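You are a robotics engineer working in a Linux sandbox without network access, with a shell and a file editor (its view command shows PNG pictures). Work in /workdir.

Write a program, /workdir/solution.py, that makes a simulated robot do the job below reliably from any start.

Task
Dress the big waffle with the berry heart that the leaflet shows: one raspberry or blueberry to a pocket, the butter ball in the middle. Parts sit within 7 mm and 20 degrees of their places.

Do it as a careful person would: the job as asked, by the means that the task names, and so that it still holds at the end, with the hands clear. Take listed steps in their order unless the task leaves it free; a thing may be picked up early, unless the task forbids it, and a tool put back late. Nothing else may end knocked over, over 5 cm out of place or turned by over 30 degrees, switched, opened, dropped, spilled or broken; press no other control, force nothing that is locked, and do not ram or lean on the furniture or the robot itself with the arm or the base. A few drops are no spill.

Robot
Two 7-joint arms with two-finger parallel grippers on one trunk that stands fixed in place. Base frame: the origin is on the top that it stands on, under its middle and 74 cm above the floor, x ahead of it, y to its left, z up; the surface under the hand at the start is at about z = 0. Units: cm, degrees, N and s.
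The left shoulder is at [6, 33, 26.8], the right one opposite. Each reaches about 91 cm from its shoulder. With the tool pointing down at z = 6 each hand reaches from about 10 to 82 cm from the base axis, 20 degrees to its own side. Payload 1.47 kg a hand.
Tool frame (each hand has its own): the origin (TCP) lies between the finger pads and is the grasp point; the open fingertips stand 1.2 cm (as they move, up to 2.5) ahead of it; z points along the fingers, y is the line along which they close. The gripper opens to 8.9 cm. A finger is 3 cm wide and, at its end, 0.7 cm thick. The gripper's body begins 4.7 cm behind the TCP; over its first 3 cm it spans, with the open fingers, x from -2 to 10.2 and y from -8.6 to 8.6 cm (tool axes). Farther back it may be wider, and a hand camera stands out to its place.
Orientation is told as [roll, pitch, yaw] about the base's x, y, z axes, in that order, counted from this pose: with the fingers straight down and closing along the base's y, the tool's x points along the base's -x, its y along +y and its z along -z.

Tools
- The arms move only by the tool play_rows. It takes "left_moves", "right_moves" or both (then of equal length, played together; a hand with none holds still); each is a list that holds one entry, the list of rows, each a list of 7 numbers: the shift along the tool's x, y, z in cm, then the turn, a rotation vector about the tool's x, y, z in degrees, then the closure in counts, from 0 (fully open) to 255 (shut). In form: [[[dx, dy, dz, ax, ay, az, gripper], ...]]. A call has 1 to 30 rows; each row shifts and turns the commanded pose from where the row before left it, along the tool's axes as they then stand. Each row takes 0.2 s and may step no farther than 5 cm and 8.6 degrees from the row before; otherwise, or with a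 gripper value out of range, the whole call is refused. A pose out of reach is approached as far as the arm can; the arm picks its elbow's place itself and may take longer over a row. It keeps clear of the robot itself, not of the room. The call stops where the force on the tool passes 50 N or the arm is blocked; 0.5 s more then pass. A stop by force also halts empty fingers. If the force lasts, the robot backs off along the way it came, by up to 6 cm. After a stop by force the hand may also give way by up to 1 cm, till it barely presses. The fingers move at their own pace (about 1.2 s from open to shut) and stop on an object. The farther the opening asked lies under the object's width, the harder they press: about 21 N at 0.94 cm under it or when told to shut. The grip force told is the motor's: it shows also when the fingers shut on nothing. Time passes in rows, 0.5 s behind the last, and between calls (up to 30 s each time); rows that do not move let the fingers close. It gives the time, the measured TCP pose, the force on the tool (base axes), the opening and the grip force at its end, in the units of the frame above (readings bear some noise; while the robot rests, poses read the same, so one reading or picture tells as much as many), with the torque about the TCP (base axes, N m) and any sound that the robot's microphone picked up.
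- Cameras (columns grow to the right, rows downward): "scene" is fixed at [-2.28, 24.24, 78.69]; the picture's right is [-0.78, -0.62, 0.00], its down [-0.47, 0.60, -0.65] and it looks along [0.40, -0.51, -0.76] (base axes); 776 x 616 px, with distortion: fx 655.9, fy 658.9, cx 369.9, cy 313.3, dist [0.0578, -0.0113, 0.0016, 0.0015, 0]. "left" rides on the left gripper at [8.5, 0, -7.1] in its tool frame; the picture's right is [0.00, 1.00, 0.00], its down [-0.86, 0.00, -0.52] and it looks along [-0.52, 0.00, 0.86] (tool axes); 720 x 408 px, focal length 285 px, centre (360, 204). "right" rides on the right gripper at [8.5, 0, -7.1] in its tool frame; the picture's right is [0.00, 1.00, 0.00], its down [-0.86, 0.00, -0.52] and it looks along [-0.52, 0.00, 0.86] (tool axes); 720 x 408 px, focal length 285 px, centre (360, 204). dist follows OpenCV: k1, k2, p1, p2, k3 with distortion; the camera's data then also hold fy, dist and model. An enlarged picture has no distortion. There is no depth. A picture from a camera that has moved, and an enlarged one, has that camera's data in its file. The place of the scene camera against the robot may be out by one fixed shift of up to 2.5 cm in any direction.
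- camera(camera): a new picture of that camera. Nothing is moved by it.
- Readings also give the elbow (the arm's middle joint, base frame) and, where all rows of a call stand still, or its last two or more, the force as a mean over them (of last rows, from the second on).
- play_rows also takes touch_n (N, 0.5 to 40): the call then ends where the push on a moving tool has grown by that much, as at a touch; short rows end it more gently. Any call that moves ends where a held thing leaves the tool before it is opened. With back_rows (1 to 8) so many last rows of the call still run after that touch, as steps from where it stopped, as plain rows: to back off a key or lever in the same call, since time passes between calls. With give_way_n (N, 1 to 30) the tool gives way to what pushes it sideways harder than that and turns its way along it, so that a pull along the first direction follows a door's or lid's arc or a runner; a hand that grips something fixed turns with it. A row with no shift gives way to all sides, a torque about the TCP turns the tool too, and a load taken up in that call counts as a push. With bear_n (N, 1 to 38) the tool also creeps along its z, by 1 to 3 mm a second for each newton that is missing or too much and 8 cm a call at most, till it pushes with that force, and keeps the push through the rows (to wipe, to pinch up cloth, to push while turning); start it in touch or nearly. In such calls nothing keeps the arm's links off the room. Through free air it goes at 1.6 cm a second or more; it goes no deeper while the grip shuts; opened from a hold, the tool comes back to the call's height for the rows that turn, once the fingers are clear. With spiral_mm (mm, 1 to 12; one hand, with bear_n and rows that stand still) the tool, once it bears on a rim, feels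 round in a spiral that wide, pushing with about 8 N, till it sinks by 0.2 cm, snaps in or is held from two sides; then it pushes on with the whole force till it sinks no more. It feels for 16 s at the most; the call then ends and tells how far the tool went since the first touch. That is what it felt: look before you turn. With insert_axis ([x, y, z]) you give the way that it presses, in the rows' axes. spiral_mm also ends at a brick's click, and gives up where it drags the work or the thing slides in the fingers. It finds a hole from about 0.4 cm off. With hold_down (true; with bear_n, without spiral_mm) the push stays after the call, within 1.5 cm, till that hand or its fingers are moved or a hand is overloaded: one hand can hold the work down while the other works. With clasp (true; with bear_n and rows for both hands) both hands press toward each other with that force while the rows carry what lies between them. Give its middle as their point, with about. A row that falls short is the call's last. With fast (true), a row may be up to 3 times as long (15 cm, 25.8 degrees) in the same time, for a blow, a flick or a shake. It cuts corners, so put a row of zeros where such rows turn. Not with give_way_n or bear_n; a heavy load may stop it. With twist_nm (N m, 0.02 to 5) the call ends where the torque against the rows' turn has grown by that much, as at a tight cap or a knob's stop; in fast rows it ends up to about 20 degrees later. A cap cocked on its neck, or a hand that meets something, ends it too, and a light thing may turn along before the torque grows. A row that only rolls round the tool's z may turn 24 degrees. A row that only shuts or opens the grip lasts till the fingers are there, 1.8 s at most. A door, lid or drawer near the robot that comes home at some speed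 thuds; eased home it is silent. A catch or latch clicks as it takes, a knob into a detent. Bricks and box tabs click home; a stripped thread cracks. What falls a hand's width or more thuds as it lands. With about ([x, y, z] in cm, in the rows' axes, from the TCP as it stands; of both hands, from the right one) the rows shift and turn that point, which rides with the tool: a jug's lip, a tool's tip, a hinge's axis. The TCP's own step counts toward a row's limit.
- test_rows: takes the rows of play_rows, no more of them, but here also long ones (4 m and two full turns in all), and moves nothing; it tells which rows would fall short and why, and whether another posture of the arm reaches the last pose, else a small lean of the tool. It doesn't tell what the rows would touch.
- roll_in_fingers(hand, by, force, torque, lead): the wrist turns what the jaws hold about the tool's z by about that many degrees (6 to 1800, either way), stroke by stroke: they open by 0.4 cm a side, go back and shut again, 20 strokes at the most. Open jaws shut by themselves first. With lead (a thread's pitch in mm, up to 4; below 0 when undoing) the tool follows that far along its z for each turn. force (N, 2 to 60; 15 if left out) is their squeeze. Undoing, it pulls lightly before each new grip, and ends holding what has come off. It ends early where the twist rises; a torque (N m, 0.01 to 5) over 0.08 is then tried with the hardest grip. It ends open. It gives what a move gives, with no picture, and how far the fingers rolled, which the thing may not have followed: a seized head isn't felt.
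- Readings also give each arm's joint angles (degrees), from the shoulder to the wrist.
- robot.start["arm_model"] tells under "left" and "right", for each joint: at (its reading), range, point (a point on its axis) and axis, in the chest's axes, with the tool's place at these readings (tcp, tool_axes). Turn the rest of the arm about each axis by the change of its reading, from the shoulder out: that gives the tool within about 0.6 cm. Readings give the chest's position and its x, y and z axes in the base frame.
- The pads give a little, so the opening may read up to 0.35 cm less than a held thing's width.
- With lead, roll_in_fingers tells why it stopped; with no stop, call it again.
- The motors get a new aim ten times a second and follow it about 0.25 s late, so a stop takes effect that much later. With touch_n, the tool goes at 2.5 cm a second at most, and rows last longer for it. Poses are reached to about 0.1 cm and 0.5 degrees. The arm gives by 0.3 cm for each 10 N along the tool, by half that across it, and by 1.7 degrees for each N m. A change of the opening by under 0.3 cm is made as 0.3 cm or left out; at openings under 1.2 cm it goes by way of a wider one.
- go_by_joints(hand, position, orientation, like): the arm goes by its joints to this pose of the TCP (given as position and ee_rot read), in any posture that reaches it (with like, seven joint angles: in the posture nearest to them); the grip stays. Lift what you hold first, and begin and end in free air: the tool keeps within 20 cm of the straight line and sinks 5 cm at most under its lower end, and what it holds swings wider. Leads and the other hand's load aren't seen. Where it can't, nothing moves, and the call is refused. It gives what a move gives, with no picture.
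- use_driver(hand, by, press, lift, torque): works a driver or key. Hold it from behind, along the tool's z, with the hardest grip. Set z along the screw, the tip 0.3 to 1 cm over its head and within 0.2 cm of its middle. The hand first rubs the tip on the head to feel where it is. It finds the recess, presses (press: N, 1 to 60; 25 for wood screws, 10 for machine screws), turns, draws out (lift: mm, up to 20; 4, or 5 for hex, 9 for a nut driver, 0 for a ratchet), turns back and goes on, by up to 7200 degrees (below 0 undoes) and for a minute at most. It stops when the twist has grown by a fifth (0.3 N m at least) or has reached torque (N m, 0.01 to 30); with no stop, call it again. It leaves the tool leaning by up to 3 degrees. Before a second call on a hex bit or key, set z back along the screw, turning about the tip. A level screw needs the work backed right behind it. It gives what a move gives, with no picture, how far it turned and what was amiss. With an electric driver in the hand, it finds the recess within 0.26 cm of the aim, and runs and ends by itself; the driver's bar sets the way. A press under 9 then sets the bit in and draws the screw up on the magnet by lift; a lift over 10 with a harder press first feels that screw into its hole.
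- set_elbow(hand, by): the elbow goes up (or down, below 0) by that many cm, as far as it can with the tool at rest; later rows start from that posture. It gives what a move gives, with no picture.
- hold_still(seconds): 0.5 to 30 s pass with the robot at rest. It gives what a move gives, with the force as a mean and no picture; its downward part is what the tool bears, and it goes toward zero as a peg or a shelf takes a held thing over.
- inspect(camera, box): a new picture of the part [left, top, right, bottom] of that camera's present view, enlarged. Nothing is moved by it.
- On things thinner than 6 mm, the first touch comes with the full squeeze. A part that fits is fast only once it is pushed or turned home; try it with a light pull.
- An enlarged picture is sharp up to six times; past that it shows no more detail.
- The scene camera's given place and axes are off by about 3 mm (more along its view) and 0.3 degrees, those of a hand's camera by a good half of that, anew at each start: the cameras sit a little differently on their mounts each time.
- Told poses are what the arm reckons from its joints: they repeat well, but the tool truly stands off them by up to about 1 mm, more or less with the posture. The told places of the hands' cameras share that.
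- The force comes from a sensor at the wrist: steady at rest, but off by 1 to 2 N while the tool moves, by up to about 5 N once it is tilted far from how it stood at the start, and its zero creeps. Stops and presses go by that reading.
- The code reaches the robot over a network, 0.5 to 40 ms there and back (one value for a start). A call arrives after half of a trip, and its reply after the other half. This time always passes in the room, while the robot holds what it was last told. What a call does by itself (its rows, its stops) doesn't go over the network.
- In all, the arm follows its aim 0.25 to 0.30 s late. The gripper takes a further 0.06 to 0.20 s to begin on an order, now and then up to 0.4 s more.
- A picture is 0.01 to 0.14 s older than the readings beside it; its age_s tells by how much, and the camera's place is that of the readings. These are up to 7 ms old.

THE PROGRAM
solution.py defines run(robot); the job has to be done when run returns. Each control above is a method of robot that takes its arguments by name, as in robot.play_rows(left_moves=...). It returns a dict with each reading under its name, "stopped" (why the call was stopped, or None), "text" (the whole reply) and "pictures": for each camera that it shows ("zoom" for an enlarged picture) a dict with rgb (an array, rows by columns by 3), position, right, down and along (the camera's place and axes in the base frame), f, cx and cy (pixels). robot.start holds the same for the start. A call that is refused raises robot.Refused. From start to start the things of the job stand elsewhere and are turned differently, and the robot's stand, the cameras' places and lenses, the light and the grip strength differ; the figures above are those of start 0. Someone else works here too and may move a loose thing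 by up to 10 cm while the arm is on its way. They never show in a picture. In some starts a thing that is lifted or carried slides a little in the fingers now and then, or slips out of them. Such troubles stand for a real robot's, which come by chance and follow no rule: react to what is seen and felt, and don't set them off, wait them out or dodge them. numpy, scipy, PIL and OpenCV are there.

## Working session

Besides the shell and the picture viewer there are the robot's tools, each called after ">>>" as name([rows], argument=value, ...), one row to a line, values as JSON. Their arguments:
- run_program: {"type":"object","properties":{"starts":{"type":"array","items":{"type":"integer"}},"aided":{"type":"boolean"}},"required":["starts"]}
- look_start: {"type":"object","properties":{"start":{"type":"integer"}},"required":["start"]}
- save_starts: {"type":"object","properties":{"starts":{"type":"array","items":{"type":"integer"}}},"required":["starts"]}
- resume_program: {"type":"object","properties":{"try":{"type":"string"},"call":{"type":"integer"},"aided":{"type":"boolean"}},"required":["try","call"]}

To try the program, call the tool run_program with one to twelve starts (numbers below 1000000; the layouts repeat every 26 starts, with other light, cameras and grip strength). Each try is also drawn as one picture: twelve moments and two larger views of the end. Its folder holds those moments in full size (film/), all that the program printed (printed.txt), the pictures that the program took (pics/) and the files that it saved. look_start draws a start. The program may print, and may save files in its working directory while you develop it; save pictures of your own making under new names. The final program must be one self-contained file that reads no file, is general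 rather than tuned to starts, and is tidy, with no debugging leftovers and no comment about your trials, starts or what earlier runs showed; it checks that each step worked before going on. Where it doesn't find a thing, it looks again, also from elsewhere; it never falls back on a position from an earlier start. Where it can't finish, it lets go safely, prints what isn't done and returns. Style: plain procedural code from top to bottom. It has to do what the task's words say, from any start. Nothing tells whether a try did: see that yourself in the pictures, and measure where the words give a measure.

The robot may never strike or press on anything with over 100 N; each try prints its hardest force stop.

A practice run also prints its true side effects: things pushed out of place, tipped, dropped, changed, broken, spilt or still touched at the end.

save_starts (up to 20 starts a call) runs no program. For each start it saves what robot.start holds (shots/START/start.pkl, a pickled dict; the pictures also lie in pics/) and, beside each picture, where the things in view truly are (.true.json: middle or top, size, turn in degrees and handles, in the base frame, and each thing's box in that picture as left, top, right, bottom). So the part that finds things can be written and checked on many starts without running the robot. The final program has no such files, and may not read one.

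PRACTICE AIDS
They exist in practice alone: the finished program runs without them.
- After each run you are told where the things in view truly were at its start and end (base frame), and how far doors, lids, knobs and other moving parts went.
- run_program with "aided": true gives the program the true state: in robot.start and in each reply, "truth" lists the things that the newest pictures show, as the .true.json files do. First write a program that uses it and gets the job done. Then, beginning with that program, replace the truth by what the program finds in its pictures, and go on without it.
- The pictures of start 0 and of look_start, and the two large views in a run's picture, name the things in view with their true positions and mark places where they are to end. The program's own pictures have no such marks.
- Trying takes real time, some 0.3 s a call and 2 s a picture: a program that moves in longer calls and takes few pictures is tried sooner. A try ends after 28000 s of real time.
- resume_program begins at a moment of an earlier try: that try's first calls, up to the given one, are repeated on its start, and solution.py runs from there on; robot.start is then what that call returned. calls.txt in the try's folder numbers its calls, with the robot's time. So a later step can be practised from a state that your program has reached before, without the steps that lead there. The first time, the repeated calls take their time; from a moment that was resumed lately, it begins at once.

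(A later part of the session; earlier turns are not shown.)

```bash
cd /workdir; ls; cat mk.sh; wc -l p*.py dbg.py grip1.py; cat p1_motion.py
```

```text
__pycache__
body.py
crops.py
dbg.py
dev.py
final.py
grip1.py
gripexp.py
lib.py
mk.sh
mont.py
p1_motion.py
p2_vision.py
p2b_axis.py
p3_plan.py
p4_job.py
pics
runs
shots
solution.py
start0
t1.py
t10.py
t11.py
t12.py
t2.py
t3.py
t4.py
t5.py
t6.py
t7.py
t8.py
t9.py
v
wdata.pkl
#!/bin/bash
cat p1_motion.py p2_vision.py p2b_axis.py p3_plan.py p4_job.py > final.py
if [ "$1" = final ]; then cp final.py solution.py; else cat final.py dbg.py > solution.py; fi
python3 -m py_compile solution.py && wc -l solution.py
  142 p1_motion.py
  349 p2_vision.py
    0 p2b_axis.py
  166 p3_plan.py
  271 p4_job.py
   63 dbg.py
   35 grip1.py
 1026 total
import cv2
import numpy as np
from scipy.ndimage import map_coordinates
from scipy.optimize import least_squares, minimize
from scipy.spatial.distance import cdist
from scipy.spatial.transform import Rotation

# ---------------------------------------------------------------- the arm
# A pose is (tip, yaw, lean): the point between the fingertips, the hand's heading, and
# how far its body leans toward that heading (a turn about the closing line).
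DOWN = np.diag([-1.0, 1.0, -1.0])
TIP = 2.48                        # fingertips ahead of the TCP, jaws nearly shut
BASE = np.array([6.0, -33.0])     # the right arm's base axis
AJAR = 170                        # closure that leaves 3 cm between the fingers
HUB = (np.array([28.0, -18.0, 12.0]), 30.0, 0.0)
PARKED = np.array([46.0, 42.0, 35.0])
UP = np.array([0.0, 0.0, 1.0])
# Joint angles that lead, high over the table, into the posture with the wrist turned
# outward. In it the hand comes close to the arm's own base, whatever its heading.
POSTURES = ([-20, -45, 15, 125, 75, 90, 40], [-25, -25, 65, 112, 150, -40, 30],
            [-75, 22, 120, 135, 157, -58, 30])

state = {}


def call(robot, control, **arguments):
    state['reply'] = getattr(robot, control)(**arguments)
    return state['reply']


def axes(yaw, lean, roll=0.0):
    return Rotation.from_euler('xyz', [roll, lean, yaw], degrees=True).as_matrix() @ DOWN


def tool_frame(hand='right'):
    roll, lean, yaw = state['reply'][hand + '_ee_rot']
    return np.array(state['reply'][hand + '_position'], float), axes(yaw, lean, roll)


def polar(point):
    x, y = np.asarray(point)[:2] - BASE
    return np.hypot(x, y), np.degrees(np.arctan2(y, x))


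def within_wrist(yaw, point):
    """The same heading, counted within the one turn that the wrist has at that point."""
    middle = polar(point)[1] + 32
    return (yaw - middle + 180) % 360 - 180 + middle


def present_pose():
    tcp, frame = tool_frame()
    tip = tcp + TIP * frame[:, 2]
    _, lean, yaw = state['reply']['right_ee_rot']
    return tip, within_wrist(yaw, tip), lean


def between(start, end, step, turn):
    """Poses from start to end; long ways go round the arm's base instead of across it."""
    (a, yaw_a, lean_a), (b, yaw_b, lean_b) = start, end
    (radius_a, angle_a), (radius_b, angle_b) = polar(a), polar(b)
    swing = np.radians(angle_b - angle_a)
    length = np.linalg.norm([swing * max(radius_a, radius_b), radius_b - radius_a, b[2] - a[2]])
    twist = np.hypot(yaw_b - yaw_a, lean_b - lean_a)
    count = int(np.ceil(max((length + np.radians(twist) * TIP) / step, twist / turn, 1)))
    poses = []
    for t in np.arange(1, count + 1) / count:
        tip = a + t * (b - a)
        if length > 10:
            angle = np.radians(angle_a) + t * swing
            radius = radius_a + t * (radius_b - radius_a)
            tip[:2] = BASE + radius * np.array([np.cos(angle), np.sin(angle)])
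        poses.append((tip, yaw_a + t * (yaw_b - yaw_a), lean_a + t * (lean_b - lean_a)))
    return poses


def rows_for(hand, poses, closure):
    tcp, frame = tool_frame(hand)
    rows = []
    for tip, yaw, lean in poses:
        new_frame = axes(yaw, lean)
        new_tcp = tip - TIP * new_frame[:, 2]
        rotation = Rotation.from_matrix(frame.T @ new_frame).as_rotvec(degrees=True)
        rows.append([*(frame.T @ (new_tcp - tcp)).tolist(), *rotation.tolist(), closure])
        tcp, frame = new_tcp, new_frame
    return rows


def rows_through(route, step, turn):
    legs = zip([present_pose(), *route], route)
    return rows_for('right', [pose for a, b in legs for pose in between(a, b, step, turn)], state['closure'])


def move(robot, route, step=4.5, **options):
    """Goes through the poses of the route. Returns why it was stopped, or None."""
    rows = rows_through(route, step, 7.5) + [[0] * 6 + [state['closure']]]
    pieces = int(np.linalg.norm(rows[0][3:6]) / 8.4 + np.linalg.norm(rows[0][:3]) / 50) + 1
    rows[:1] = [[*(value / pieces for value in rows[0][:6]), state['closure']]] * pieces
    for first in range(0, len(rows), 30):
        reply = call(robot, 'play_rows', right_moves=[rows[first:first + 30]], **options)
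        if reply['stopped']:
            return reply['stopped']
    return None


def in_reach(robot, route):
    rows = rows_through(route, 14, 45)
    return 'every row is in reach' in robot.test_rows(right_moves=[rows])['text']


def set_jaws(robot, closure):
    state['closure'] = closure
    return call(robot, 'play_rows', right_moves=[[[0] * 6 + [closure]]])


def park_left_arm(robot):
    """Swings the left arm aside, stretched out so that its elbow stays in front."""
    tcp, frame = tool_frame('left')
    start, yaw = tcp + TIP * frame[:, 2], state['reply']['left_ee_rot'][2]
    above = np.array([np.clip(start[0], 42, 46), start[1] + 3, 34])
    tips = [*np.linspace(start, above, 6)[1:], *np.linspace(above, PARKED, 13)[1:]]
    poses = [(tip, heading, 0.0) for tip, heading in zip(tips, np.linspace(yaw, yaw + 50, len(tips)))]
    call(robot, 'play_rows', left_moves=[rows_for('left', poses, 0)])


def tool_at(model, joints):
    """The TCP and the tool's axes at these joint angles."""
    tcp, frame = np.array(model['tcp']), np.array(model['tool_axes']).T
    for i in reversed(range(7)):
        turn = Rotation.from_rotvec(np.array(model['axis'][i]) * (joints[i] - model['at'][i]), degrees=True)
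        tcp, frame = turn.apply(tcp - model['point'][i]) + model['point'][i], turn.as_matrix() @ frame
    return tcp + state['reply']['chest position'], frame


def turn_wrist_outward(robot):
    for goal in np.array(POSTURES, float):
        start = np.array(state['reply']['right_joint angles'])
        count = int(np.abs(goal - start).max() / 55) + 1
        for joints in np.linspace(start, goal, count + 1)[1:]:
            tcp, frame = tool_at(robot.start['arm_model']['right'], joints)
            call(robot, 'go_by_joints', hand='right', position=tcp.tolist(), like=joints.tolist(),
                 orientation=Rotation.from_matrix(frame @ DOWN).as_euler('xyz', degrees=True).tolist())
```

```bash
cd /workdir; cat p2_vision.py
```

```text
# ---------------------------------------------------------------- seeing the parts
# radius, height of the middle when it stands, closure for a light grip
KINDS = {'butter ball': (0.92, 0.90, 209), 'blueberry': (0.79, 0.75, 215), 'raspberry': (0.93, 1.00, 210)}
# What the fingers hide of the hand camera's picture (pixels).
FINGERS = np.array([(292, 228), (428, 228), (445, 262), (480, 322), (600, 410), (120, 410), (240, 322),
                    (275, 262)], np.int32)


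def table_white(pictures):
    """The colour of the lit table, from the bright surfaces that fill most of these pictures."""
    pixels = np.concatenate([p['rgb'][:220:4, ::4].reshape(-1, 3) for p in pictures]).astype(float) + 1
    pixels = pixels[pixels.max(1) < 250]
    pixels = pixels[pixels[:, 1] >= np.median(pixels[:, 1])]
    return (np.median(pixels / pixels[:, 1:2], axis=0) * np.median(pixels[:, 1])).astype(np.float32)


def make_view(picture, blur=0.9):
    """A picture's camera, and its redness and blueness: log ratios that shade changes little."""
    rgb = cv2.GaussianBlur(picture['rgb'].astype(np.float32), (0, 0), blur) / state['white'] + 0.025
    view = {'rgb': picture['rgb'], 'red': np.log(rgb[..., 0] / rgb[..., 1]),
            'blue': np.log(rgb[..., 2] / rgb[..., 1]), 'light': rgb[..., 1],
            'f': picture['f'], 'centre': np.array([picture['cx'], picture['cy']]) - 0.5,
            'told': (np.array(picture['position'], float),
                     np.array([picture['right'], picture['down'], picture['along']], float).T),
            'free': np.ones(rgb.shape[:2], np.uint8)}
    cv2.fillPoly(view['free'], [FINGERS], 0)
    return mount(view, state['mount'])


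def mount(view, error):
    """Corrects a view for the shift and turn with which the camera sits on its mount."""
    position, frame = view['told']
    view['eye'] = position + frame @ error[:3]
    view['axes'] = frame @ Rotation.from_rotvec(error[3:], degrees=True).as_matrix()
    return view


def project(view, points):
    local = (np.asarray(points, float) - view['eye']) @ view['axes']
    return view['centre'] + view['f'] * local[..., :2] / np.maximum(local[..., 2:], 1e-3)


def sample(view, image, points):
    """The image's values where these points show; nan where they are hidden or outside."""
    pixels = project(view, points).reshape(-1, 2)
    height, width = image.shape
    column, row = np.clip(np.rint(pixels), 0, [width - 1, height - 1]).astype(int).T
    values = map_coordinates(image, pixels.T[::-1], output=float, order=1, cval=np.nan)
    return np.where(view['free'][row, column], values, np.nan).reshape(np.shape(points)[:-1])


def colour_margin(view, kind):
    """Above 0 where a pixel has the colour of that kind."""
    red, blue = view['red'], view['blue']
    if kind == 'raspberry':
        return np.minimum(red + 0.6 * blue - 0.36, red - 0.36)
    if kind == 'blueberry':
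        gloom = np.clip(np.log(0.3 / view['light']), 0, 0.9)
        return np.minimum(blue + 0.9 * red, blue - 0.7 * red) - 0.11 + 0.17 * gloom
    return np.minimum(np.minimum(-0.27 - blue, blue + 1.0), -3 * (red + 0.3 * blue))


def fit_cone(rays, slack):
    """The cone that most of these unit rays lie on: axis, half angle, and which rays do."""
    picks = np.random.default_rng(0).integers(len(rays), size=(60, 2))
    triples = (picks[:, :1] + np.arange(3) * (len(rays) // 10 + picks[:, 1:] // 4)) % len(rays)
    normals = np.linalg.pinv(rays[triples]).sum(2)
    normals /= np.linalg.norm(normals, axis=1, keepdims=True)
    angles = np.arccos(np.clip(normals @ rays.T, -1, 1))
    near = np.abs(angles - angles[np.arange(60), triples[:, 0], None]) < slack
    on = near[near.sum(1).argmax()]
    for _ in range(3):
        axis = np.linalg.lstsq(rays[on], np.ones(on.sum()), rcond=None)[0]
        axis /= np.linalg.norm(axis)
        angle = np.arccos(np.clip(rays @ axis, -1, 1))
        half = angle[on].mean()
        on = np.abs(angle - half) <= max(slack, np.abs(angle - half)[on].min())
    return axis, half, on


def find_balls(view, kind, held=False):
    """Round patches of that kind's colour: their direction in the camera's axes, and distance."""
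    margin = colour_margin(view, kind)
    mask = cv2.morphologyEx((margin > 0).astype(np.uint8), cv2.MORPH_OPEN, np.ones((3, 3), np.uint8))
    usable = cv2.erode(view['free'] | held, np.ones((3, 3), np.uint8), borderValue=0)
    balls = []
    for contour in cv2.findContours(mask & (view['free'] | held), cv2.RETR_LIST, cv2.CHAIN_APPROX_NONE)[0]:
        area = -cv2.contourArea(contour, oriented=True)
        pixels = contour[:, 0]
        pixels = pixels[usable[pixels[:, 1], pixels[:, 0]] > 0]
        rays = np.c_[(pixels - view['centre']) / view['f'], np.ones(len(pixels))]
        rays /= np.linalg.norm(rays, axis=1, keepdims=True)
        size = min(np.sqrt(max(area, 0) / np.pi), 0.08 * view['f'])
        for _ in range(10 if area > 30 else 0):
            if len(rays) < 2.2 * size + 8:
                break
            axis, half, on = fit_cone(rays, (0.75 + 0.035 * size) / view['f'])
            across = np.cross(axis, [0, 1, 0])
            across = np.array([across, np.cross(axis, across)]) / np.linalg.norm(across)
            sectors = np.arctan2(*(across @ rays[on].T)) * 6 / np.pi
            outline = len(np.unique(np.floor(sectors))) / 12
            rays = rays[~on]
            turn = np.arange(12) * np.pi / 6
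            ring = axis + 0.6 * np.tan(half) * np.c_[np.cos(turn), np.sin(turn)] @ across
            inside = np.vstack([ring, axis, axis])
            spots = view['centre'] + view['f'] * inside[:, :2] / inside[:, 2:]
            filled = (map_coordinates(margin, spots.T[::-1], order=1, cval=1) > 0).mean()
            if outline >= 0.5 and filled > 0.86 and half * view['f'] > 3:
                distance = KINDS[kind][0] / np.sin(half + 0.8 / view['f'])
                tint = map_coordinates(view['blue'] - view['red'], spots.T[::-1], order=1, mode='nearest')
                balls.append({'view': view, 'ray': axis, 'distance': distance, 'outline': outline,
                              'vivid': abs(tint.mean()) > 0.17})
    return balls


def direction(ball):
    return ball['view']['axes'] @ ball['ray']


def meeting_point(balls):
    across = [np.eye(3) - np.outer(direction(b), direction(b)) for b in balls]
    return np.linalg.lstsq(sum(across), sum(a @ b['view']['eye'] for a, b in zip(across, balls)), rcond=None)[0]


def agrees(ball, point, slack=0.55):
    way = point - ball['view']['eye']
    along = way @ direction(ball)
    return np.linalg.norm(way - along * direction(ball)) < slack and 0.78 < along / ball['distance'] < 1.22


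def triangulate(views, kind):
    """Parts of that kind that two or more views agree on, in place and size, low over the table."""
    balls = [ball for view in views for ball in find_balls(view, kind)]
    found = []
    for i, first in enumerate(balls):
        for second in balls[:i]:
            if first['view'] is second['view'] or direction(first) @ direction(second) > 0.985:
                continue
            point = meeting_point([first, second])
            if 0.1 < point[2] < 5.6 and agrees(first, point) and agrees(second, point):
                found.append([k for k, ball in enumerate(balls) if agrees(ball, point)])
    parts, used = [], set()
    for group in sorted(found, key=lambda group: -sum(balls[k]['outline'] for k in group)):
        if not used & set(group):
            used |= set(group)
            sightings = [balls[k] for k in group]
            point = meeting_point(sightings)
            new = all(np.linalg.norm(point - part['at']) > 1.3 for part in parts)
            if new and any(ball['vivid'] for ball in sightings):
                parts.append({'kind': kind, 'at': point, 'sightings': sightings})
    return parts


def likeness(view, kind):
    return np.clip(colour_margin(view, kind) / (0.2 if kind == 'raspberry' else 0.1), -1, 1)


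def best_fit(view, kind, places, held=False):
    """The place at which a part's outline fits the picture best, and how well (1 is clean)."""
    way = places - view['eye']
    first = np.cross(way, view['axes'][:, 1])
    second = np.cross(way, first)
    first, second = (v / np.linalg.norm(v, axis=1, keepdims=True) for v in (first, second))
    turn = np.arange(20)[:, None, None] * np.pi / 10
    spokes = KINDS[kind][0] * (np.cos(turn) * first + np.sin(turn) * second)
    rings = places + np.multiply.outer([0.5, 0.78, 0.92, 1.08, 1.22], spokes)
    values = sample(dict(view, free=view['free'] | held), likeness(view, kind), rings)
    scores = np.array([1, 1, 1, -1.5, -1.5]) @ np.nan_to_num(values).mean(1) / 6
    return places[scores.argmax()], scores.max()


def flat_grid(centre, reach, step):
    offsets = np.arange(-reach, reach + step / 2, step)
    return centre + np.array([(x, y, 0) for x in offsets for y in offsets])


def pinpoint(view, kind, guess, reach=0.9):
    """Where, at the guessed height, a part shows near the guess; None if it doesn't."""
    place, _ = best_fit(view, kind, flat_grid(guess, reach, 0.1))
    place, score = best_fit(view, kind, flat_grid(place, 0.1, 0.025))
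    return place if score > 0.3 else None


# ---------------------------------------------------------------- seeing the table
CELL = 0.2
MAP = np.stack(np.meshgrid(np.arange(-6, 68, CELL), np.arange(-66, 32, CELL), indexing='ij'), -1)
WAFFLE_RADIUS, WAFFLE_TOP, POCKET_FLOOR, PITCH = 9.5, 3.2, 2.4, 2.7
PLATE_RADIUS, PLATE_FLOOR, PLATE_RIM = 12.0, 0.6, 1.6
TRAY_HALF, TRAY_CORNER, TRAY_FLOOR, TRAY_RIM = np.array([15.5, 7.5]), 2.0, 0.4, 1.1
LEAFLET_HALF, LEAFLET_SLOPE = 21.0, 0.4


def at_height(xy, z):
    return np.concatenate([xy, np.broadcast_to(z, np.shape(xy)[:-1])[..., None]], -1)


def to_local(place, xy):
    """Table coordinates in the axes of a thing that stands at place = (x, y, degrees)."""
    cos, sin = np.cos(np.radians(place[2])), np.sin(np.radians(place[2]))
    return (np.asarray(xy)[..., :2] - place[:2]) @ np.array([[cos, -sin], [sin, cos]])


def to_table(place, uv):
    return to_local(np.array([0, 0, -place[2]]), uv) + place[:2]


def from_above(views, feature, z):
    return np.array([sample(view, feature(view), at_height(MAP, z)) for view in views])


def mean_seen(values):
    return np.nansum(values, 0) / np.maximum(np.isfinite(values).sum(0), 1)


def match(image, template, reach, angles, allowed=True):
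    """The place (x, y, degrees) at which the template fits the map best, and the score."""
    offsets = np.arange(-round(reach / CELL), round(reach / CELL) + 1) * CELL
    patch = np.stack(np.meshgrid(offsets, offsets, indexing='ij'), -1)
    best = None, -np.inf
    for angle in angles:
        kernel = template(to_local(np.array([0, 0, angle]), patch)).astype(np.float32)
        scores = cv2.filter2D(np.nan_to_num(image).astype(np.float32), -1, kernel / np.abs(kernel).sum(),
                              borderType=cv2.BORDER_CONSTANT)
        scores = np.where(allowed, scores, -np.inf)
        if scores.max() > best[1]:
            best = np.array([*MAP.reshape(-1, 2)[scores.argmax()], angle]), scores.max()
    return best


def outside_tray(uv):
    """The distance from the tray's outline; below 0 inside it."""
    beyond = np.abs(uv) - TRAY_HALF + TRAY_CORNER
    return np.linalg.norm(np.maximum(beyond, 0), axis=-1) + np.minimum(beyond.max(-1), 0) - TRAY_CORNER


def find_tray(views):
    """The tray is a cooler white than the table."""
    def template(uv):
        distance = outside_tray(uv)
        return np.where(np.abs(distance) < 1.2, -np.tanh(distance / 0.1), 0)

    cool = np.fmax.reduce(from_above(views, lambda v: v['blue'] - v['red'], TRAY_RIM - 0.2))
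    cool = np.clip(cool - 0.05, -0.05, 0.05) / 0.05
    place, _ = match(cool, template, 19, range(-90, 90, 4))
    place, score = match(cool, template, 19, place[2] + np.arange(-3, 3.1, 0.75))
    return place if score > 0.3 else None


def find_leaflet(views, waffle):
    """The leaflet's foot shows as a long, thin, dark line behind the waffle."""
    def dark_line(light):
        return np.clip(np.minimum(np.roll(light, 3, 0), np.roll(light, -3, 0)) / light - 1, 0, 0.15) / 0.15

    lines = mean_seen(np.array([dark_line(m) for m in from_above(views, lambda v: v['light'], 0.1)]))
    behind = (MAP[..., 0] > waffle[0] + PLATE_RADIUS) & (np.abs(MAP[..., 1] - waffle[1]) < 28)
    return match(lines, lambda uv: (np.abs(uv[..., 0]) < 0.25) & (np.abs(uv[..., 1]) < LEAFLET_HALF), 22,
                 np.arange(-12, 12.1, 1), behind)[0]


def part_coloured(view):
    return np.maximum.reduce([colour_margin(view, kind) for kind in KINDS]) > 0


def find_waffle(views):
    """A golden disc in a blue ring, then the grid of its pockets."""
    def golden_or_blue(view):
        return 1.0 * ((view['blue'] < -0.4) | part_coloured(view)) - 1.0 * (view['red'] < -0.17)

    def template(uv):
        radius = np.linalg.norm(uv, axis=-1)
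        return 1.0 * (radius < WAFFLE_RADIUS - 0.4) - 2.5 * (np.abs(radius - WAFFLE_RADIUS - 1.3) < 0.8)

    place, score = match(mean_seen(from_above(views, golden_or_blue, 2.2)), template, 13, [0])
    if score < 0.2:
        return None
    nearest = sorted(views, key=lambda view: -np.isfinite(pocket_pattern(view, place)[1]).sum()
                     / np.linalg.norm(view['eye'][:2] - place[:2] + 1e-6).clip(12))
    return fit_pockets(nearest[0], place, range(-45, 45, 2))


def pocket_pattern(view, place):
    """Points on the waffle's top and how much paler than the ridges they look."""
    grid = flat_grid(at_height(place[:2], WAFFLE_TOP), 8.4, 0.12).reshape(141, 141, 3)
    covered = cv2.dilate(cv2.morphologyEx(part_coloured(view).astype(np.uint8), cv2.MORPH_OPEN, np.ones((5, 5))),
                         np.ones((7, 7)))
    red = sample(view, np.where((covered > 0) | (view['blue'] > -0.3), np.nan, view['red']), grid)
    red[np.linalg.norm(grid[..., :2] - place[:2], axis=-1) > 8.4] = np.nan
    weight, total = (cv2.GaussianBlur(a, (0, 0), 14) for a in (np.isfinite(red) * 1.0, np.nan_to_num(red)))
    return grid, total / np.maximum(weight, 1e-6) - red


def fit_pockets(view, guess, angles):
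    """The waffle's middle pocket and its grid's turn, within half a pocket of the guess."""
    grid, pale = pocket_pattern(view, guess)
    top, pale = grid[np.isfinite(pale)], pale[np.isfinite(pale)]
    if len(top) < 3000:
        return None
    floor = top + (top - view['eye']) * (WAFFLE_TOP - POCKET_FLOOR) / (view['eye'][2] - WAFFLE_TOP)

    def waves(angle):
        return pale @ np.exp(2j * np.pi * to_local(np.array([*guess[:2], angle]), (top + floor) / 2) / PITCH)

    def misfit(place):
        pocket = np.rint(to_local(place, top) / PITCH) * PITCH
        inside = np.minimum(1.06 - np.abs(to_local(place, top) - pocket), 0.88 - np.abs(to_local(place, floor) - pocket))
        return -np.corrcoef(np.tanh(inside.min(1) / 0.12), pale)[0, 1]

    angle = max(angles, key=lambda angle: np.abs(waves(angle)).sum())
    start = np.array([*to_table(np.array([*guess[:2], angle]), np.angle(waves(angle)) * PITCH / 2 / np.pi), angle])
    result = minimize(misfit, start, method='Nelder-Mead', options={
        'initial_simplex': start + np.vstack([np.zeros(3), np.diag([0.15, 0.15, 1.0])]), 'xatol': 0.01, 'fatol': 1e-3})
    return result.x if result.fun < -0.5 else None


def ground_height(world, xy):
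    """The height of the table, the tray's floor or the plate at that spot."""
    radius = np.linalg.norm(xy[:2] - world['waffle'][:2])
    if radius < PLATE_RADIUS:
        return np.interp(radius, [WAFFLE_RADIUS, PLATE_RADIUS], [PLATE_FLOOR, PLATE_RIM])
    on_tray = world['tray'] is not None and outside_tray(to_local(world['tray'], xy)) < 0
    return TRAY_FLOOR if on_tray else 0.0


def standing_height(world, part):
    return ground_height(world, part['at']) + KINDS[part['kind']][1]


def find_mount_error(world, views):
    """The camera's error on its mount with which the sight lines of the standing parts meet best."""
    groups = [([b for b in part['sightings'] if b['outline'] > 0.9], standing_height(world, part))
              for part in world['parts']]

    def misses(error):
        for view in views:
            mount(view, error)
        result = [error / 0.18]
        for balls, height in groups:
            if len(balls) > 1:
                spots = np.array([b['view']['eye'][:2] + direction(b)[:2] / direction(b)[2]
                                  * (height - b['view']['eye'][2]) for b in balls])
                weights = np.array([[direction(b)[2] ** 2] for b in balls])
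                result.append(((spots - (spots * weights).sum(0) / weights.sum()) * weights).ravel() / 0.06)
        return np.concatenate(result)

    error = least_squares(misses, np.zeros(6), loss='soft_l1').x
    misses(error)
    return error
```

```bash
cd /workdir; cat p3_plan.py p4_job.py
```

```text
# ---------------------------------------------------------------- planning
# The heart, in the leaflet's order: kind, pockets away from the robot, pockets to the left.
HEART = [('butter ball', 0, 0),
         ('blueberry', 0, 1), ('blueberry', 0, -1), ('blueberry', 1, 1), ('blueberry', 1, -1), ('blueberry', -1, 0),
         ('raspberry', 1, 0), ('raspberry', 2, 1), ('raspberry', 2, -1), ('raspberry', 1, 2), ('raspberry', 1, -2),
         ('raspberry', 0, 2), ('raspberry', 0, -2), ('raspberry', -1, 1), ('raspberry', -1, -1), ('raspberry', -2, 0)]
TRAVEL = 7.5      # fingertip height at which a held part clears the dressed waffle
BITE = 0.22       # how far the fingertips reach past a part's middle
UPRIGHT = 14      # the tilt up to which a part counts as standing
# lean, the part's place across the fingers' width, bite
GRASPS = [(0, 0, BITE), (0, 0.8, BITE), (0, -0.8, BITE), (-12, 0.6, BITE), (-24, 0.9, BITE), (15, -0.6, BITE),
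          (30, -0.9, BITE), (45, -1.0, 0.18), (55, -1.0, 0.12), (52, -0.85, 0.04)]


def pocket_place(world, pocket, kind):
    return at_height(to_table(world['waffle'], np.array(pocket) * PITCH), POCKET_FLOOR + KINDS[kind][1])


def ring(centre, radius, z, count=None):
    turn = np.linspace(0, 2 * np.pi, count or int(radius * 14), endpoint=False)
    return at_height(centre[:2] + radius * np.c_[np.cos(turn), np.sin(turn)], z)


def tray_rim():
    around = ring(np.zeros(2), 1, 0, 240)[:, :2]
    around = around / np.abs(around).max(1, keepdims=True) * TRAY_HALF
    inner = np.clip(around, TRAY_CORNER - TRAY_HALF, TRAY_HALF - TRAY_CORNER)
    return inner + (around - inner) / np.linalg.norm(around - inner, axis=1, keepdims=True) * (TRAY_CORNER - 0.3)


def leaflet_points(world):
    along, up = np.meshgrid(np.arange(-LEAFLET_HALF - 1, LEAFLET_HALF + 2, 2), np.arange(0, 30, 2))
    return at_height(to_table(world['leaflet'], np.stack([up * LEAFLET_SLOPE, along], -1)), up).reshape(-1, 3)


def obstacles(world, near, ignore=None, reach=13):
    """Balls (x, y, z, radius) that stand for what the hand must not touch around that spot."""
    waffle = world['waffle']
    groups = [(np.array([part['at']]), KINDS[part['kind']][0]) for part in world['parts'] if part is not ignore]
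    groups += [(ring(waffle, PLATE_RADIUS - 0.1, PLATE_RIM - 0.2), 0.25),
               (ring(waffle, PLATE_RADIUS - 1.0, PLATE_RIM - 0.6), 0.2), (world['clutter'], 0.3)]
    groups += [(ring(waffle, radius, WAFFLE_TOP - 0.6), 0.45) for radius in WAFFLE_RADIUS - np.arange(0.4, 9, 1.5)]
    groups += [(ring(waffle, WAFFLE_RADIUS - 0.4, WAFFLE_TOP - 1.5), 0.45)]
    if world['tray'] is not None:
        groups.append((at_height(to_table(world['tray'], tray_rim()), TRAY_RIM - 0.3), 0.3))
    balls = np.vstack([np.c_[points, np.full(len(points), radius)] for points, radius in groups])
    balls = balls[np.linalg.norm(balls[:, :2] - near[:2], axis=1) < reach]
    leaflet = leaflet_points(world)
    return np.vstack([balls, np.c_[leaflet, np.full(len(leaflet), 1.5)]])


def clearance(pose, balls, gap=3.0):
    """The room between the hand, its fingers that far apart, and the nearest of these balls."""
    tip, yaw, lean = pose
    x, y, z = ((balls[:, :3] - tip) @ axes(yaw, lean)).T
    y, back = np.abs(y), -z
    # x from, x to, y from, y to, rounding, behind the tips from, to
    pieces = np.array([(-1.5, 1.5, 0.7, gap / 2 + 0.75, 0, 0, 2.1), (-1.5, 1.5, 0.7, gap / 2 + 1.8, 0, 2.1, 4.6),
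                       (-2, 2, 0, 5.8, 0, 4.6, 10.2), (0, 10.3, 0, 2, 0, 7.2, 11.5), (0, 0, 0, 1.5, 4.2, 10.2, 21),
                       (0, 0, 0, 0, 8, 21, 24), (0, 0, 0, 0, 11.5, 24, 31)]).T[..., None]
    across = np.hypot(x - np.clip(x, pieces[0], pieces[1]), y - np.clip(y, pieces[2], pieces[3])) - pieces[4]
    distance = np.hypot(np.maximum(across, 0), back - np.clip(back, pieces[5], pieces[6]))
    return (distance.min(0) - balls[:, 3]).min()


def strain(pose):
    """A rough measure of how far a pose lies outside what the arm can take; 0 inside."""
    tip, yaw, lean = pose
    frame = axes(yaw, lean)
    wrist = polar(tip - 27.2 * frame[:, 2])[0] + 7.6 * frame[2, 2] ** 2
    hand = tip + np.array([(1.5, 0, 0), (-1.5, 0, 0), (0, 5, -6), (0, -5, -6), (10, 0, -9), (0, 0, -20)]) @ frame.T
    to_base = np.linalg.norm(hand[:, :2] - BASE, axis=1) - [7.3, 7.3, 9, 9, 9, 13]
    to_post = np.linalg.norm(hand[:, :2], axis=1) - [5, 5, 7, 7, 7, 9]
    roll = abs(yaw - polar(tip)[1] - 32)
    return sum(max(0, over) for over in (wrist - 61, 21 - wrist, -to_base.min(), -to_post.min(), (roll - 150) / 8))


def backed_off(pose, distance):
    tip, yaw, lean = pose
    return tip - distance * axes(yaw, lean)[:, 2], yaw, lean


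def hover_for(pose):
    return backed_off(pose, max(6.0, TRAVEL - pose[0][2]) if pose[0][2] < 2.5 or pose[2] else TRAVEL - pose[0][2])


def raised(pose):
    return np.array([*pose[0][:2], max(pose[0][2], TRAVEL)]), pose[1], pose[2]


def drawn_in(pose):
    """The pose moved to where the hand has room to turn."""
    radius, angle = polar(pose[0])
    radius, angle = np.clip(radius, 24, 30 if pose[2] else 34), np.radians(np.clip(angle, -20, 55))
    tip = at_height(BASE + radius * np.array([np.cos(angle), np.sin(angle)]), max(pose[0][2], TRAVEL + 1))
    return tip, pose[1], pose[2]


def find_route(robot, world, goal, then=()):
    """A way to the goal that the arm can go, clear of the leaflet, and from there on through `then`."""
    start = present_pose()
    balls = np.c_[leaflet_points(world), np.full(len(leaflet_points(world)), 1.0)]
    level = [(drawn_in(pose)[0], pose[1], 0.0) for pose in (start, goal)]
    found = None
    for middle in ([drawn_in(start), *level, drawn_in(goal)], []):
        route = [raised(start), *middle, raised(goal), goal]
        poses = [pose for a, b in zip(route, route[1:]) for pose in between(a, b, 3, 15)]
        ends = min(0, clearance(start, balls), clearance(goal, balls))
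        if min(clearance(pose, balls) for pose in poses) < ends - 0.3 or not in_reach(robot, [*route, *then]):
            break
        found = route
    return found


def holding_pose(place, yaw, lean, offset):
    """The pose in which a part at `offset` (tool axes, from the fingertips) is at that place."""
    return place - axes(yaw, lean) @ offset, yaw, lean


def crowding(room):
    return 2.5 * np.clip(0.7 - room, 0, None) + 12 * np.clip(0.2 - room, 0, None)


def tilt_of(axis):
    return np.degrees(np.arccos(np.clip(axis[2], -1, 1)))


def righting_lean(axis):
    """The hand's lean that best stands up a part held with this axis (tool axes), and the tilt left."""
    lean = np.clip(np.degrees(np.arctan2(axis[0], -axis[2])), -33, 55)
    return lean, tilt_of(axes(0, lean) @ axis)


def grasp_choices(world, part):
    """(yaw, lean, offset) of the grasps of a part, the best first."""
    balls = obstacles(world, part['at'], part, 26)
    fallen = tilt_of(part['axis']) > UPRIGHT
    first = np.degrees(np.arctan2(part['axis'][1], part['axis'][0])) if fallen else polar(part['at'])[1]
    choices = []
    for yaw in within_wrist(first + np.arange(0, 360, 15), part['at']):
        for lean, along, bite in GRASPS:
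            offset = np.array([along, 0, -bite])
            if 'pocket' in part:
                offset[2] = min(-0.02, WAFFLE_TOP + 0.04 - part['at'][2])
            pose = holding_pose(part['at'], yaw, lean, offset)
            room = min(clearance(pose, balls), clearance(backed_off(pose, 3), balls))
            cost = crowding(room) + 0.8 * strain(pose) + 0.6 * abs(along) + abs(yaw + 30) / 250
            cost += (2.0 + abs(lean) / 40 + 8 * (BITE - bite)) if lean else 0
            if fallen:
                cost += righting_lean(part['axis'] @ axes(yaw, lean))[1] / 7
            if room > -0.25 and not (lean and 'pocket' in part):
                choices.append((cost, yaw, lean, offset))
    return [choice[1:] for choice in sorted(choices, key=lambda choice: choice[0])]


def free_spots(world, ignore=None):
    """Places on the bare table or tray, on the parts' side of the waffle, the roomiest first."""
    spots = MAP[::6, ::6].reshape(-1, 2)
    radius = np.linalg.norm(spots - BASE, axis=1)
    spots = spots[(radius > 20) & (radius < 44) & (spots[:, 0] > 13) & (spots[:, 1] > world['waffle'][1])]
    balls = obstacles(world, HUB[0], ignore, 60)
    room = (cdist(spots, balls[:, :2]) - balls[:, 3]).min(1)
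    awkward = np.abs(np.linalg.norm(spots - BASE, axis=1) - 29) / 10 + np.clip(spots[:, 0] - 34, 0, None) / 5
    return spots[np.argsort(awkward - np.minimum(room, 4.5))]


# ---------------------------------------------------------------- looking about
LOOKOUTS = [((31, -38, 15), 0, 10), ((33, -16, 15), 0, 5), ((33, 4, 15), 0, 5), ((21, -9, 16), 75, 10),
            ((37, 4, 20), 180, 20), ((24, 7, 20), 180, 5), ((16, -9, 19), 180, 5), ((22, -18, 18), 130, 0),
            ((35, -24, 20), 180, 20)]
MORE_LOOKOUTS = [((24, -46, 16), -60, 0), ((36, -32, 14), 20, 10), ((38, -8, 14), -20, 5), ((26, 12, 15), 90, 0),
                 ((16, 10, 16), 200, 0), ((14, -14, 14), 215, 0), ((28, -8, 14), -80, 10)]


def snap(robot):
    return robot.camera(camera='right')['pictures']['right']


def pictures_from(robot, lookouts):
    pictures = []
    for tip, yaw, lean in lookouts:
        tip = np.array(tip, float)
        high = np.array([*present_pose()[0][:2], max(present_pose()[0][2], 12)]), *present_pose()[1:]
        move(robot, [high, (tip, yaw, lean)] if pictures else [raised(present_pose()), drawn_in(high), (tip, yaw, lean)])
        pictures.append(snap(robot))
    return pictures


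def find_clutter(world, views):
    """Points on whatever else lies about: spots that no view shows as bare table or tray."""
    def bareness(view):
        return view['light'] * ((np.abs(view['red']) < 0.25) & (np.abs(view['blue']) < 0.4))

    seen = from_above(views, bareness, 0.7)
    brightest = np.nan_to_num(np.fmax.reduce(seen)).astype(np.float32)
    around = cv2.morphologyEx(brightest, cv2.MORPH_CLOSE, np.ones((45, 45)))
    taken = (brightest < 0.66 * around + 0.02) & (np.isfinite(seen).sum(0) > 1)
    taken &= np.linalg.norm(MAP - world['waffle'][:2], axis=-1) > PLATE_RADIUS + 1.5
    taken &= (np.linalg.norm(MAP - BASE, axis=-1) > 14) & (MAP[..., 0] > 9)
    taken &= to_local(world['leaflet'], MAP)[..., 0] < -0.5
    for part in world['parts']:
        taken &= np.linalg.norm(MAP - part['at'][:2], axis=-1) > 2.0
    taken = cv2.morphologyEx(taken.astype(np.uint8), cv2.MORPH_OPEN, np.ones((5, 5)))
    return at_height(MAP[::3, ::3][taken[::3, ::3] > 0], 1.4)


def understand(pictures):
    """What these pictures show: the parts, the waffle, the tray, the leaflet and the clutter."""
    first = 'white' not in state
    if first:
        state['white'] = table_white(pictures)
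    views = [make_view(picture) for picture in pictures]
    world = {'waffle': find_waffle(views), 'tray': find_tray(views),
             'parts': [part for kind in KINDS for part in triangulate(views, kind)]}
    if world['waffle'] is None:
        return None
    if first:
        state['mount'] = find_mount_error(world, views)
        return understand(pictures)
    for part in world['parts']:
        pocket = tuple(np.rint(to_local(world['waffle'], part['at']) / PITCH).astype(int).tolist())
        if np.linalg.norm(part['at'] - pocket_place(world, pocket, part['kind'])) < 0.6 and np.hypot(*pocket) < 3.3:
            part['pocket'] = pocket
            part['at'][2] = pocket_place(world, pocket, part['kind'])[2]
        elif abs(part['at'][2] - standing_height(world, part)) < 0.45:
            part['at'][2] = standing_height(world, part)
    world['leaflet'] = find_leaflet(views, world['waffle'])
    world['clutter'] = find_clutter(world, views)
    return world


def missing(world):
    kinds = [part['kind'] for part in world['parts']]
    return [kind for kind in KINDS if kinds.count(kind) < sum(entry[0] == kind for entry in HEART)]


def survey(robot, before):
    """Looks over the whole table. Parts that are still where they were keep what was known of them."""
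    held = [state['held']] if holds() else []
    if not held:
        set_jaws(robot, AJAR)
    pictures = []
    for lookouts in (LOOKOUTS, MORE_LOOKOUTS):
        pictures += pictures_from(robot, lookouts)
        world = understand(pictures)
        if world is not None:
            world['parts'] += held if holds() else []
            if not missing(world):
                break
    for part in world['parts'] if world else []:
        same = [old for old in before['parts'] if old['kind'] == part['kind'] and 'axis' in old
                and np.linalg.norm(old['at'] - part['at']) < 0.4] if before else [{'axis': UP}]
        if same:
            part['axis'] = same[0]['axis']
    return world


# ---------------------------------------------------------------- handling
def holds():
    return 'held' in state and state['reply']['right_grip_force'] > 0.7


def closure_for(gap):
    return int(round(255 * (1 - gap / 8.88)))


def creep(robot, pose):
    """Goes the last of the way gently. Returns by how much it fell short."""
    if not move(robot, [backed_off(pose, 2.0)], step=0.5, touch_n=5):
        move(robot, [pose], step=0.2, touch_n=3.5)
    return np.linalg.norm(present_pose()[0] - pose[0])


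def held_offset(view, kind, expected):
    """Where the part sits between the fingers (tool axes, from the tips); None if it doesn't show."""
    tcp, frame = tool_frame()
    tip = tcp + TIP * frame[:, 2]
    offsets = flat_grid(expected, 1.4, 0.04)
    offsets = offsets[np.abs(offsets[:, 1] - expected[1]) < 0.3]
    place, score = best_fit(view, kind, tip + offsets @ frame.T, held=True)
    return (place - tip) @ frame * [1, 0, 1] if score > 0.15 else None


def pick(robot, world, part):
    """Picks the part up, noting in it how it sits in the fingers. Says whether that worked."""
    tries = 0
    for yaw, lean, offset in grasp_choices(world, part)[:150]:
        grasp = holding_pose(part['at'], yaw, lean, offset)
        route = tries < 3 and find_route(robot, world, hover_for(grasp), [grasp])
        if not route:
            continue
        tries += 1
        state['closure'] = AJAR
        if move(robot, route):
            return False
        place = pinpoint(make_view(snap(robot)), part['kind'], part['at'])
        if place is None:
            return False
        part['at'] = place
        grasp = holding_pose(place, yaw, lean, offset)
        if not in_reach(robot, [grasp]):
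            continue
        if creep(robot, grasp) < 0.3:
            set_jaws(robot, KINDS[part['kind']][2])
            tcp, frame = tool_frame()
            state['held'] = part
            part.update(offset=((place - tcp) @ frame - [0, 0, TIP]) * [1, 0, 1], axis_held=part['axis'] @ frame)
            if holds():
                del part['axis']
                part.pop('pocket', None)
                move(robot, [backed_off(grasp, 1.5), hover_for(grasp)], step=1.5)
                return holds()
            set_jaws(robot, AJAR)
        move(robot, [backed_off(grasp, 2.5), hover_for(grasp)], step=1.5)
    return False


def let_go(robot, pose):
    set_jaws(robot, closure_for(state['reply']['right_opening'] + 0.5))
    del state['held']
    move(robot, [backed_off(pose, 1.6)], step=0.5)
    move(robot, [hover_for(pose)])


def lowering_pose(place, kind, yaw, lean, offset):
    """The pose that has the held part just over that place, and the fingers' corners off the ground."""
    tip, yaw, lean = holding_pose(place + [0, 0, 0.1], yaw, lean, offset)
    lowest = place[2] - KINDS[kind][1] + 0.12 + 1.5 * abs(np.sin(np.radians(lean)))
    return np.array([*tip[:2], max(tip[2], lowest)]), yaw, lean


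def set_down(robot, world, part):
    """Stands the held part on a free spot, as upright as the hand can lean for it."""
    kind = part['kind']
    lean, tilt = righting_lean(part['axis_held'])
    for xy in free_spots(world, part)[:90:3]:
        place = at_height(xy, ground_height(world, xy) + KINDS[kind][1])
        balls = obstacles(world, place, part, 26)
        poses = [lowering_pose(place, kind, yaw, lean, part['offset']) for yaw in polar(xy)[1] + np.arange(-120, 181, 20)]
        poses = [pose for pose in poses if clearance(pose, balls) > 0.5]

        def cost(pose):
            outward = (axes(*pose[1:]) @ part['axis_held'])[:2] @ (xy - BASE) / polar(xy)[0]
            return strain(pose) + abs(pose[1] - present_pose()[1]) / 90 - 8 * outward * (tilt > 25)

        for pose in sorted(poses, key=cost)[:4]:
            route = find_route(robot, world, hover_for(pose), [pose])
            if route:
                if move(robot, route) or not holds():
                    return False
                if creep(robot, pose) > 0.6 or not holds():
                    move(robot, [hover_for(pose)], step=1.5)
                    return False
                let_go(robot, pose)
                found = pinpoint(make_view(snap(robot)), kind, place, 2.0)
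                if found is not None:
                    part['at'] = found
                return found is not None
    return False


def seating_pose(world, pocket, kind, yaw, offset):
    tip, yaw, lean = holding_pose(pocket_place(world, pocket, kind), yaw, 0.0, offset)
    return np.array([*tip[:2], max(tip[2] + 0.1, WAFFLE_TOP + 0.18)]), yaw, lean


def put_in_pocket(robot, world, part, pocket):
    kind = part['kind']
    balls = obstacles(world, pocket_place(world, pocket, kind), part)
    balls = balls[balls[:, 2] > WAFFLE_TOP - 0.3]
    poses = [seating_pose(world, pocket, kind, world['waffle'][2] + turn, part['offset']) for turn in (0, -90, 90, 180)]
    held_yaw = present_pose()[1]
    for pose in sorted(poses, key=lambda pose: crowding(clearance(pose, balls, 2.3)) + abs(pose[1] - held_yaw) / 2000):
        route = find_route(robot, world, hover_for(pose), [pose])
        if route:
            break
    else:
        return set_down(robot, world, part)
    if move(robot, route) or not holds():
        return False
    view = make_view(snap(robot))
    waffle, offset = find_waffle([view]), held_offset(view, kind, part['offset'])
    if waffle is None or np.linalg.norm(waffle[:2] - world['waffle'][:2]) > 0.6:
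        return False
    world['waffle'] = waffle
    pose = seating_pose(world, pocket, kind, pose[1], part['offset'] if offset is None else offset)
    if creep(robot, pose) > 0.5 or not holds():
        move(robot, [hover_for(pose)], step=1.5)
        return False
    let_go(robot, pose)
    place = pinpoint(make_view(snap(robot)), kind, pocket_place(world, pocket, kind), 0.5)
    if place is not None:
        part.update(at=place, pocket=pocket, axis=UP)
    return place is not None


def in_heart(part):
    return (part['kind'], *part.get('pocket', ())) in HEART


def next_step(robot, world):
    """Brings one part nearer to its place. Says whether all went as planned."""
    filled = [part['pocket'] for part in world['parts'] if in_heart(part)]
    empty = [entry for entry in HEART if entry[1:] not in filled]
    if not holds():
        loose = [part for part in world['parts'] if not in_heart(part)]
        strays = [part for part in loose if np.linalg.norm(part['at'][:2] - world['waffle'][:2]) < WAFFLE_RADIUS]
        loose = strays or [part for part in loose if part['kind'] == empty[0][0]]
        if not loose:
            return False
        part = min(loose, key=lambda part: np.linalg.norm(part['at'] - HUB[0]))
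        part.setdefault('axis', UP)
        if not pick(robot, world, part):
            return False
    part = state['held']
    pockets = [entry[1:] for entry in empty if entry[0] == part['kind']]
    if pockets and tilt_of(DOWN @ part['axis_held']) < UPRIGHT / 2:
        return put_in_pocket(robot, world, part, pockets[0])
    return set_down(robot, world, part)


def run(robot):
    state.clear()
    state.update(reply=robot.start, closure=AJAR, mount=np.zeros(6))
    park_left_arm(robot)
    turn_wrist_outward(robot)
    world = survey(robot, None)
    setbacks = 0
    while setbacks < 8 and sum(map(in_heart, world['parts'])) < len(HEART):
        if not next_step(robot, world):
            setbacks += 1
            world = survey(robot, world) or world
    move(robot, [raised(present_pose()), HUB])
    move(robot, [(at_height(world['waffle'][:2] + [-3, 0], 12), 0, 0)])
    snap(robot)
```

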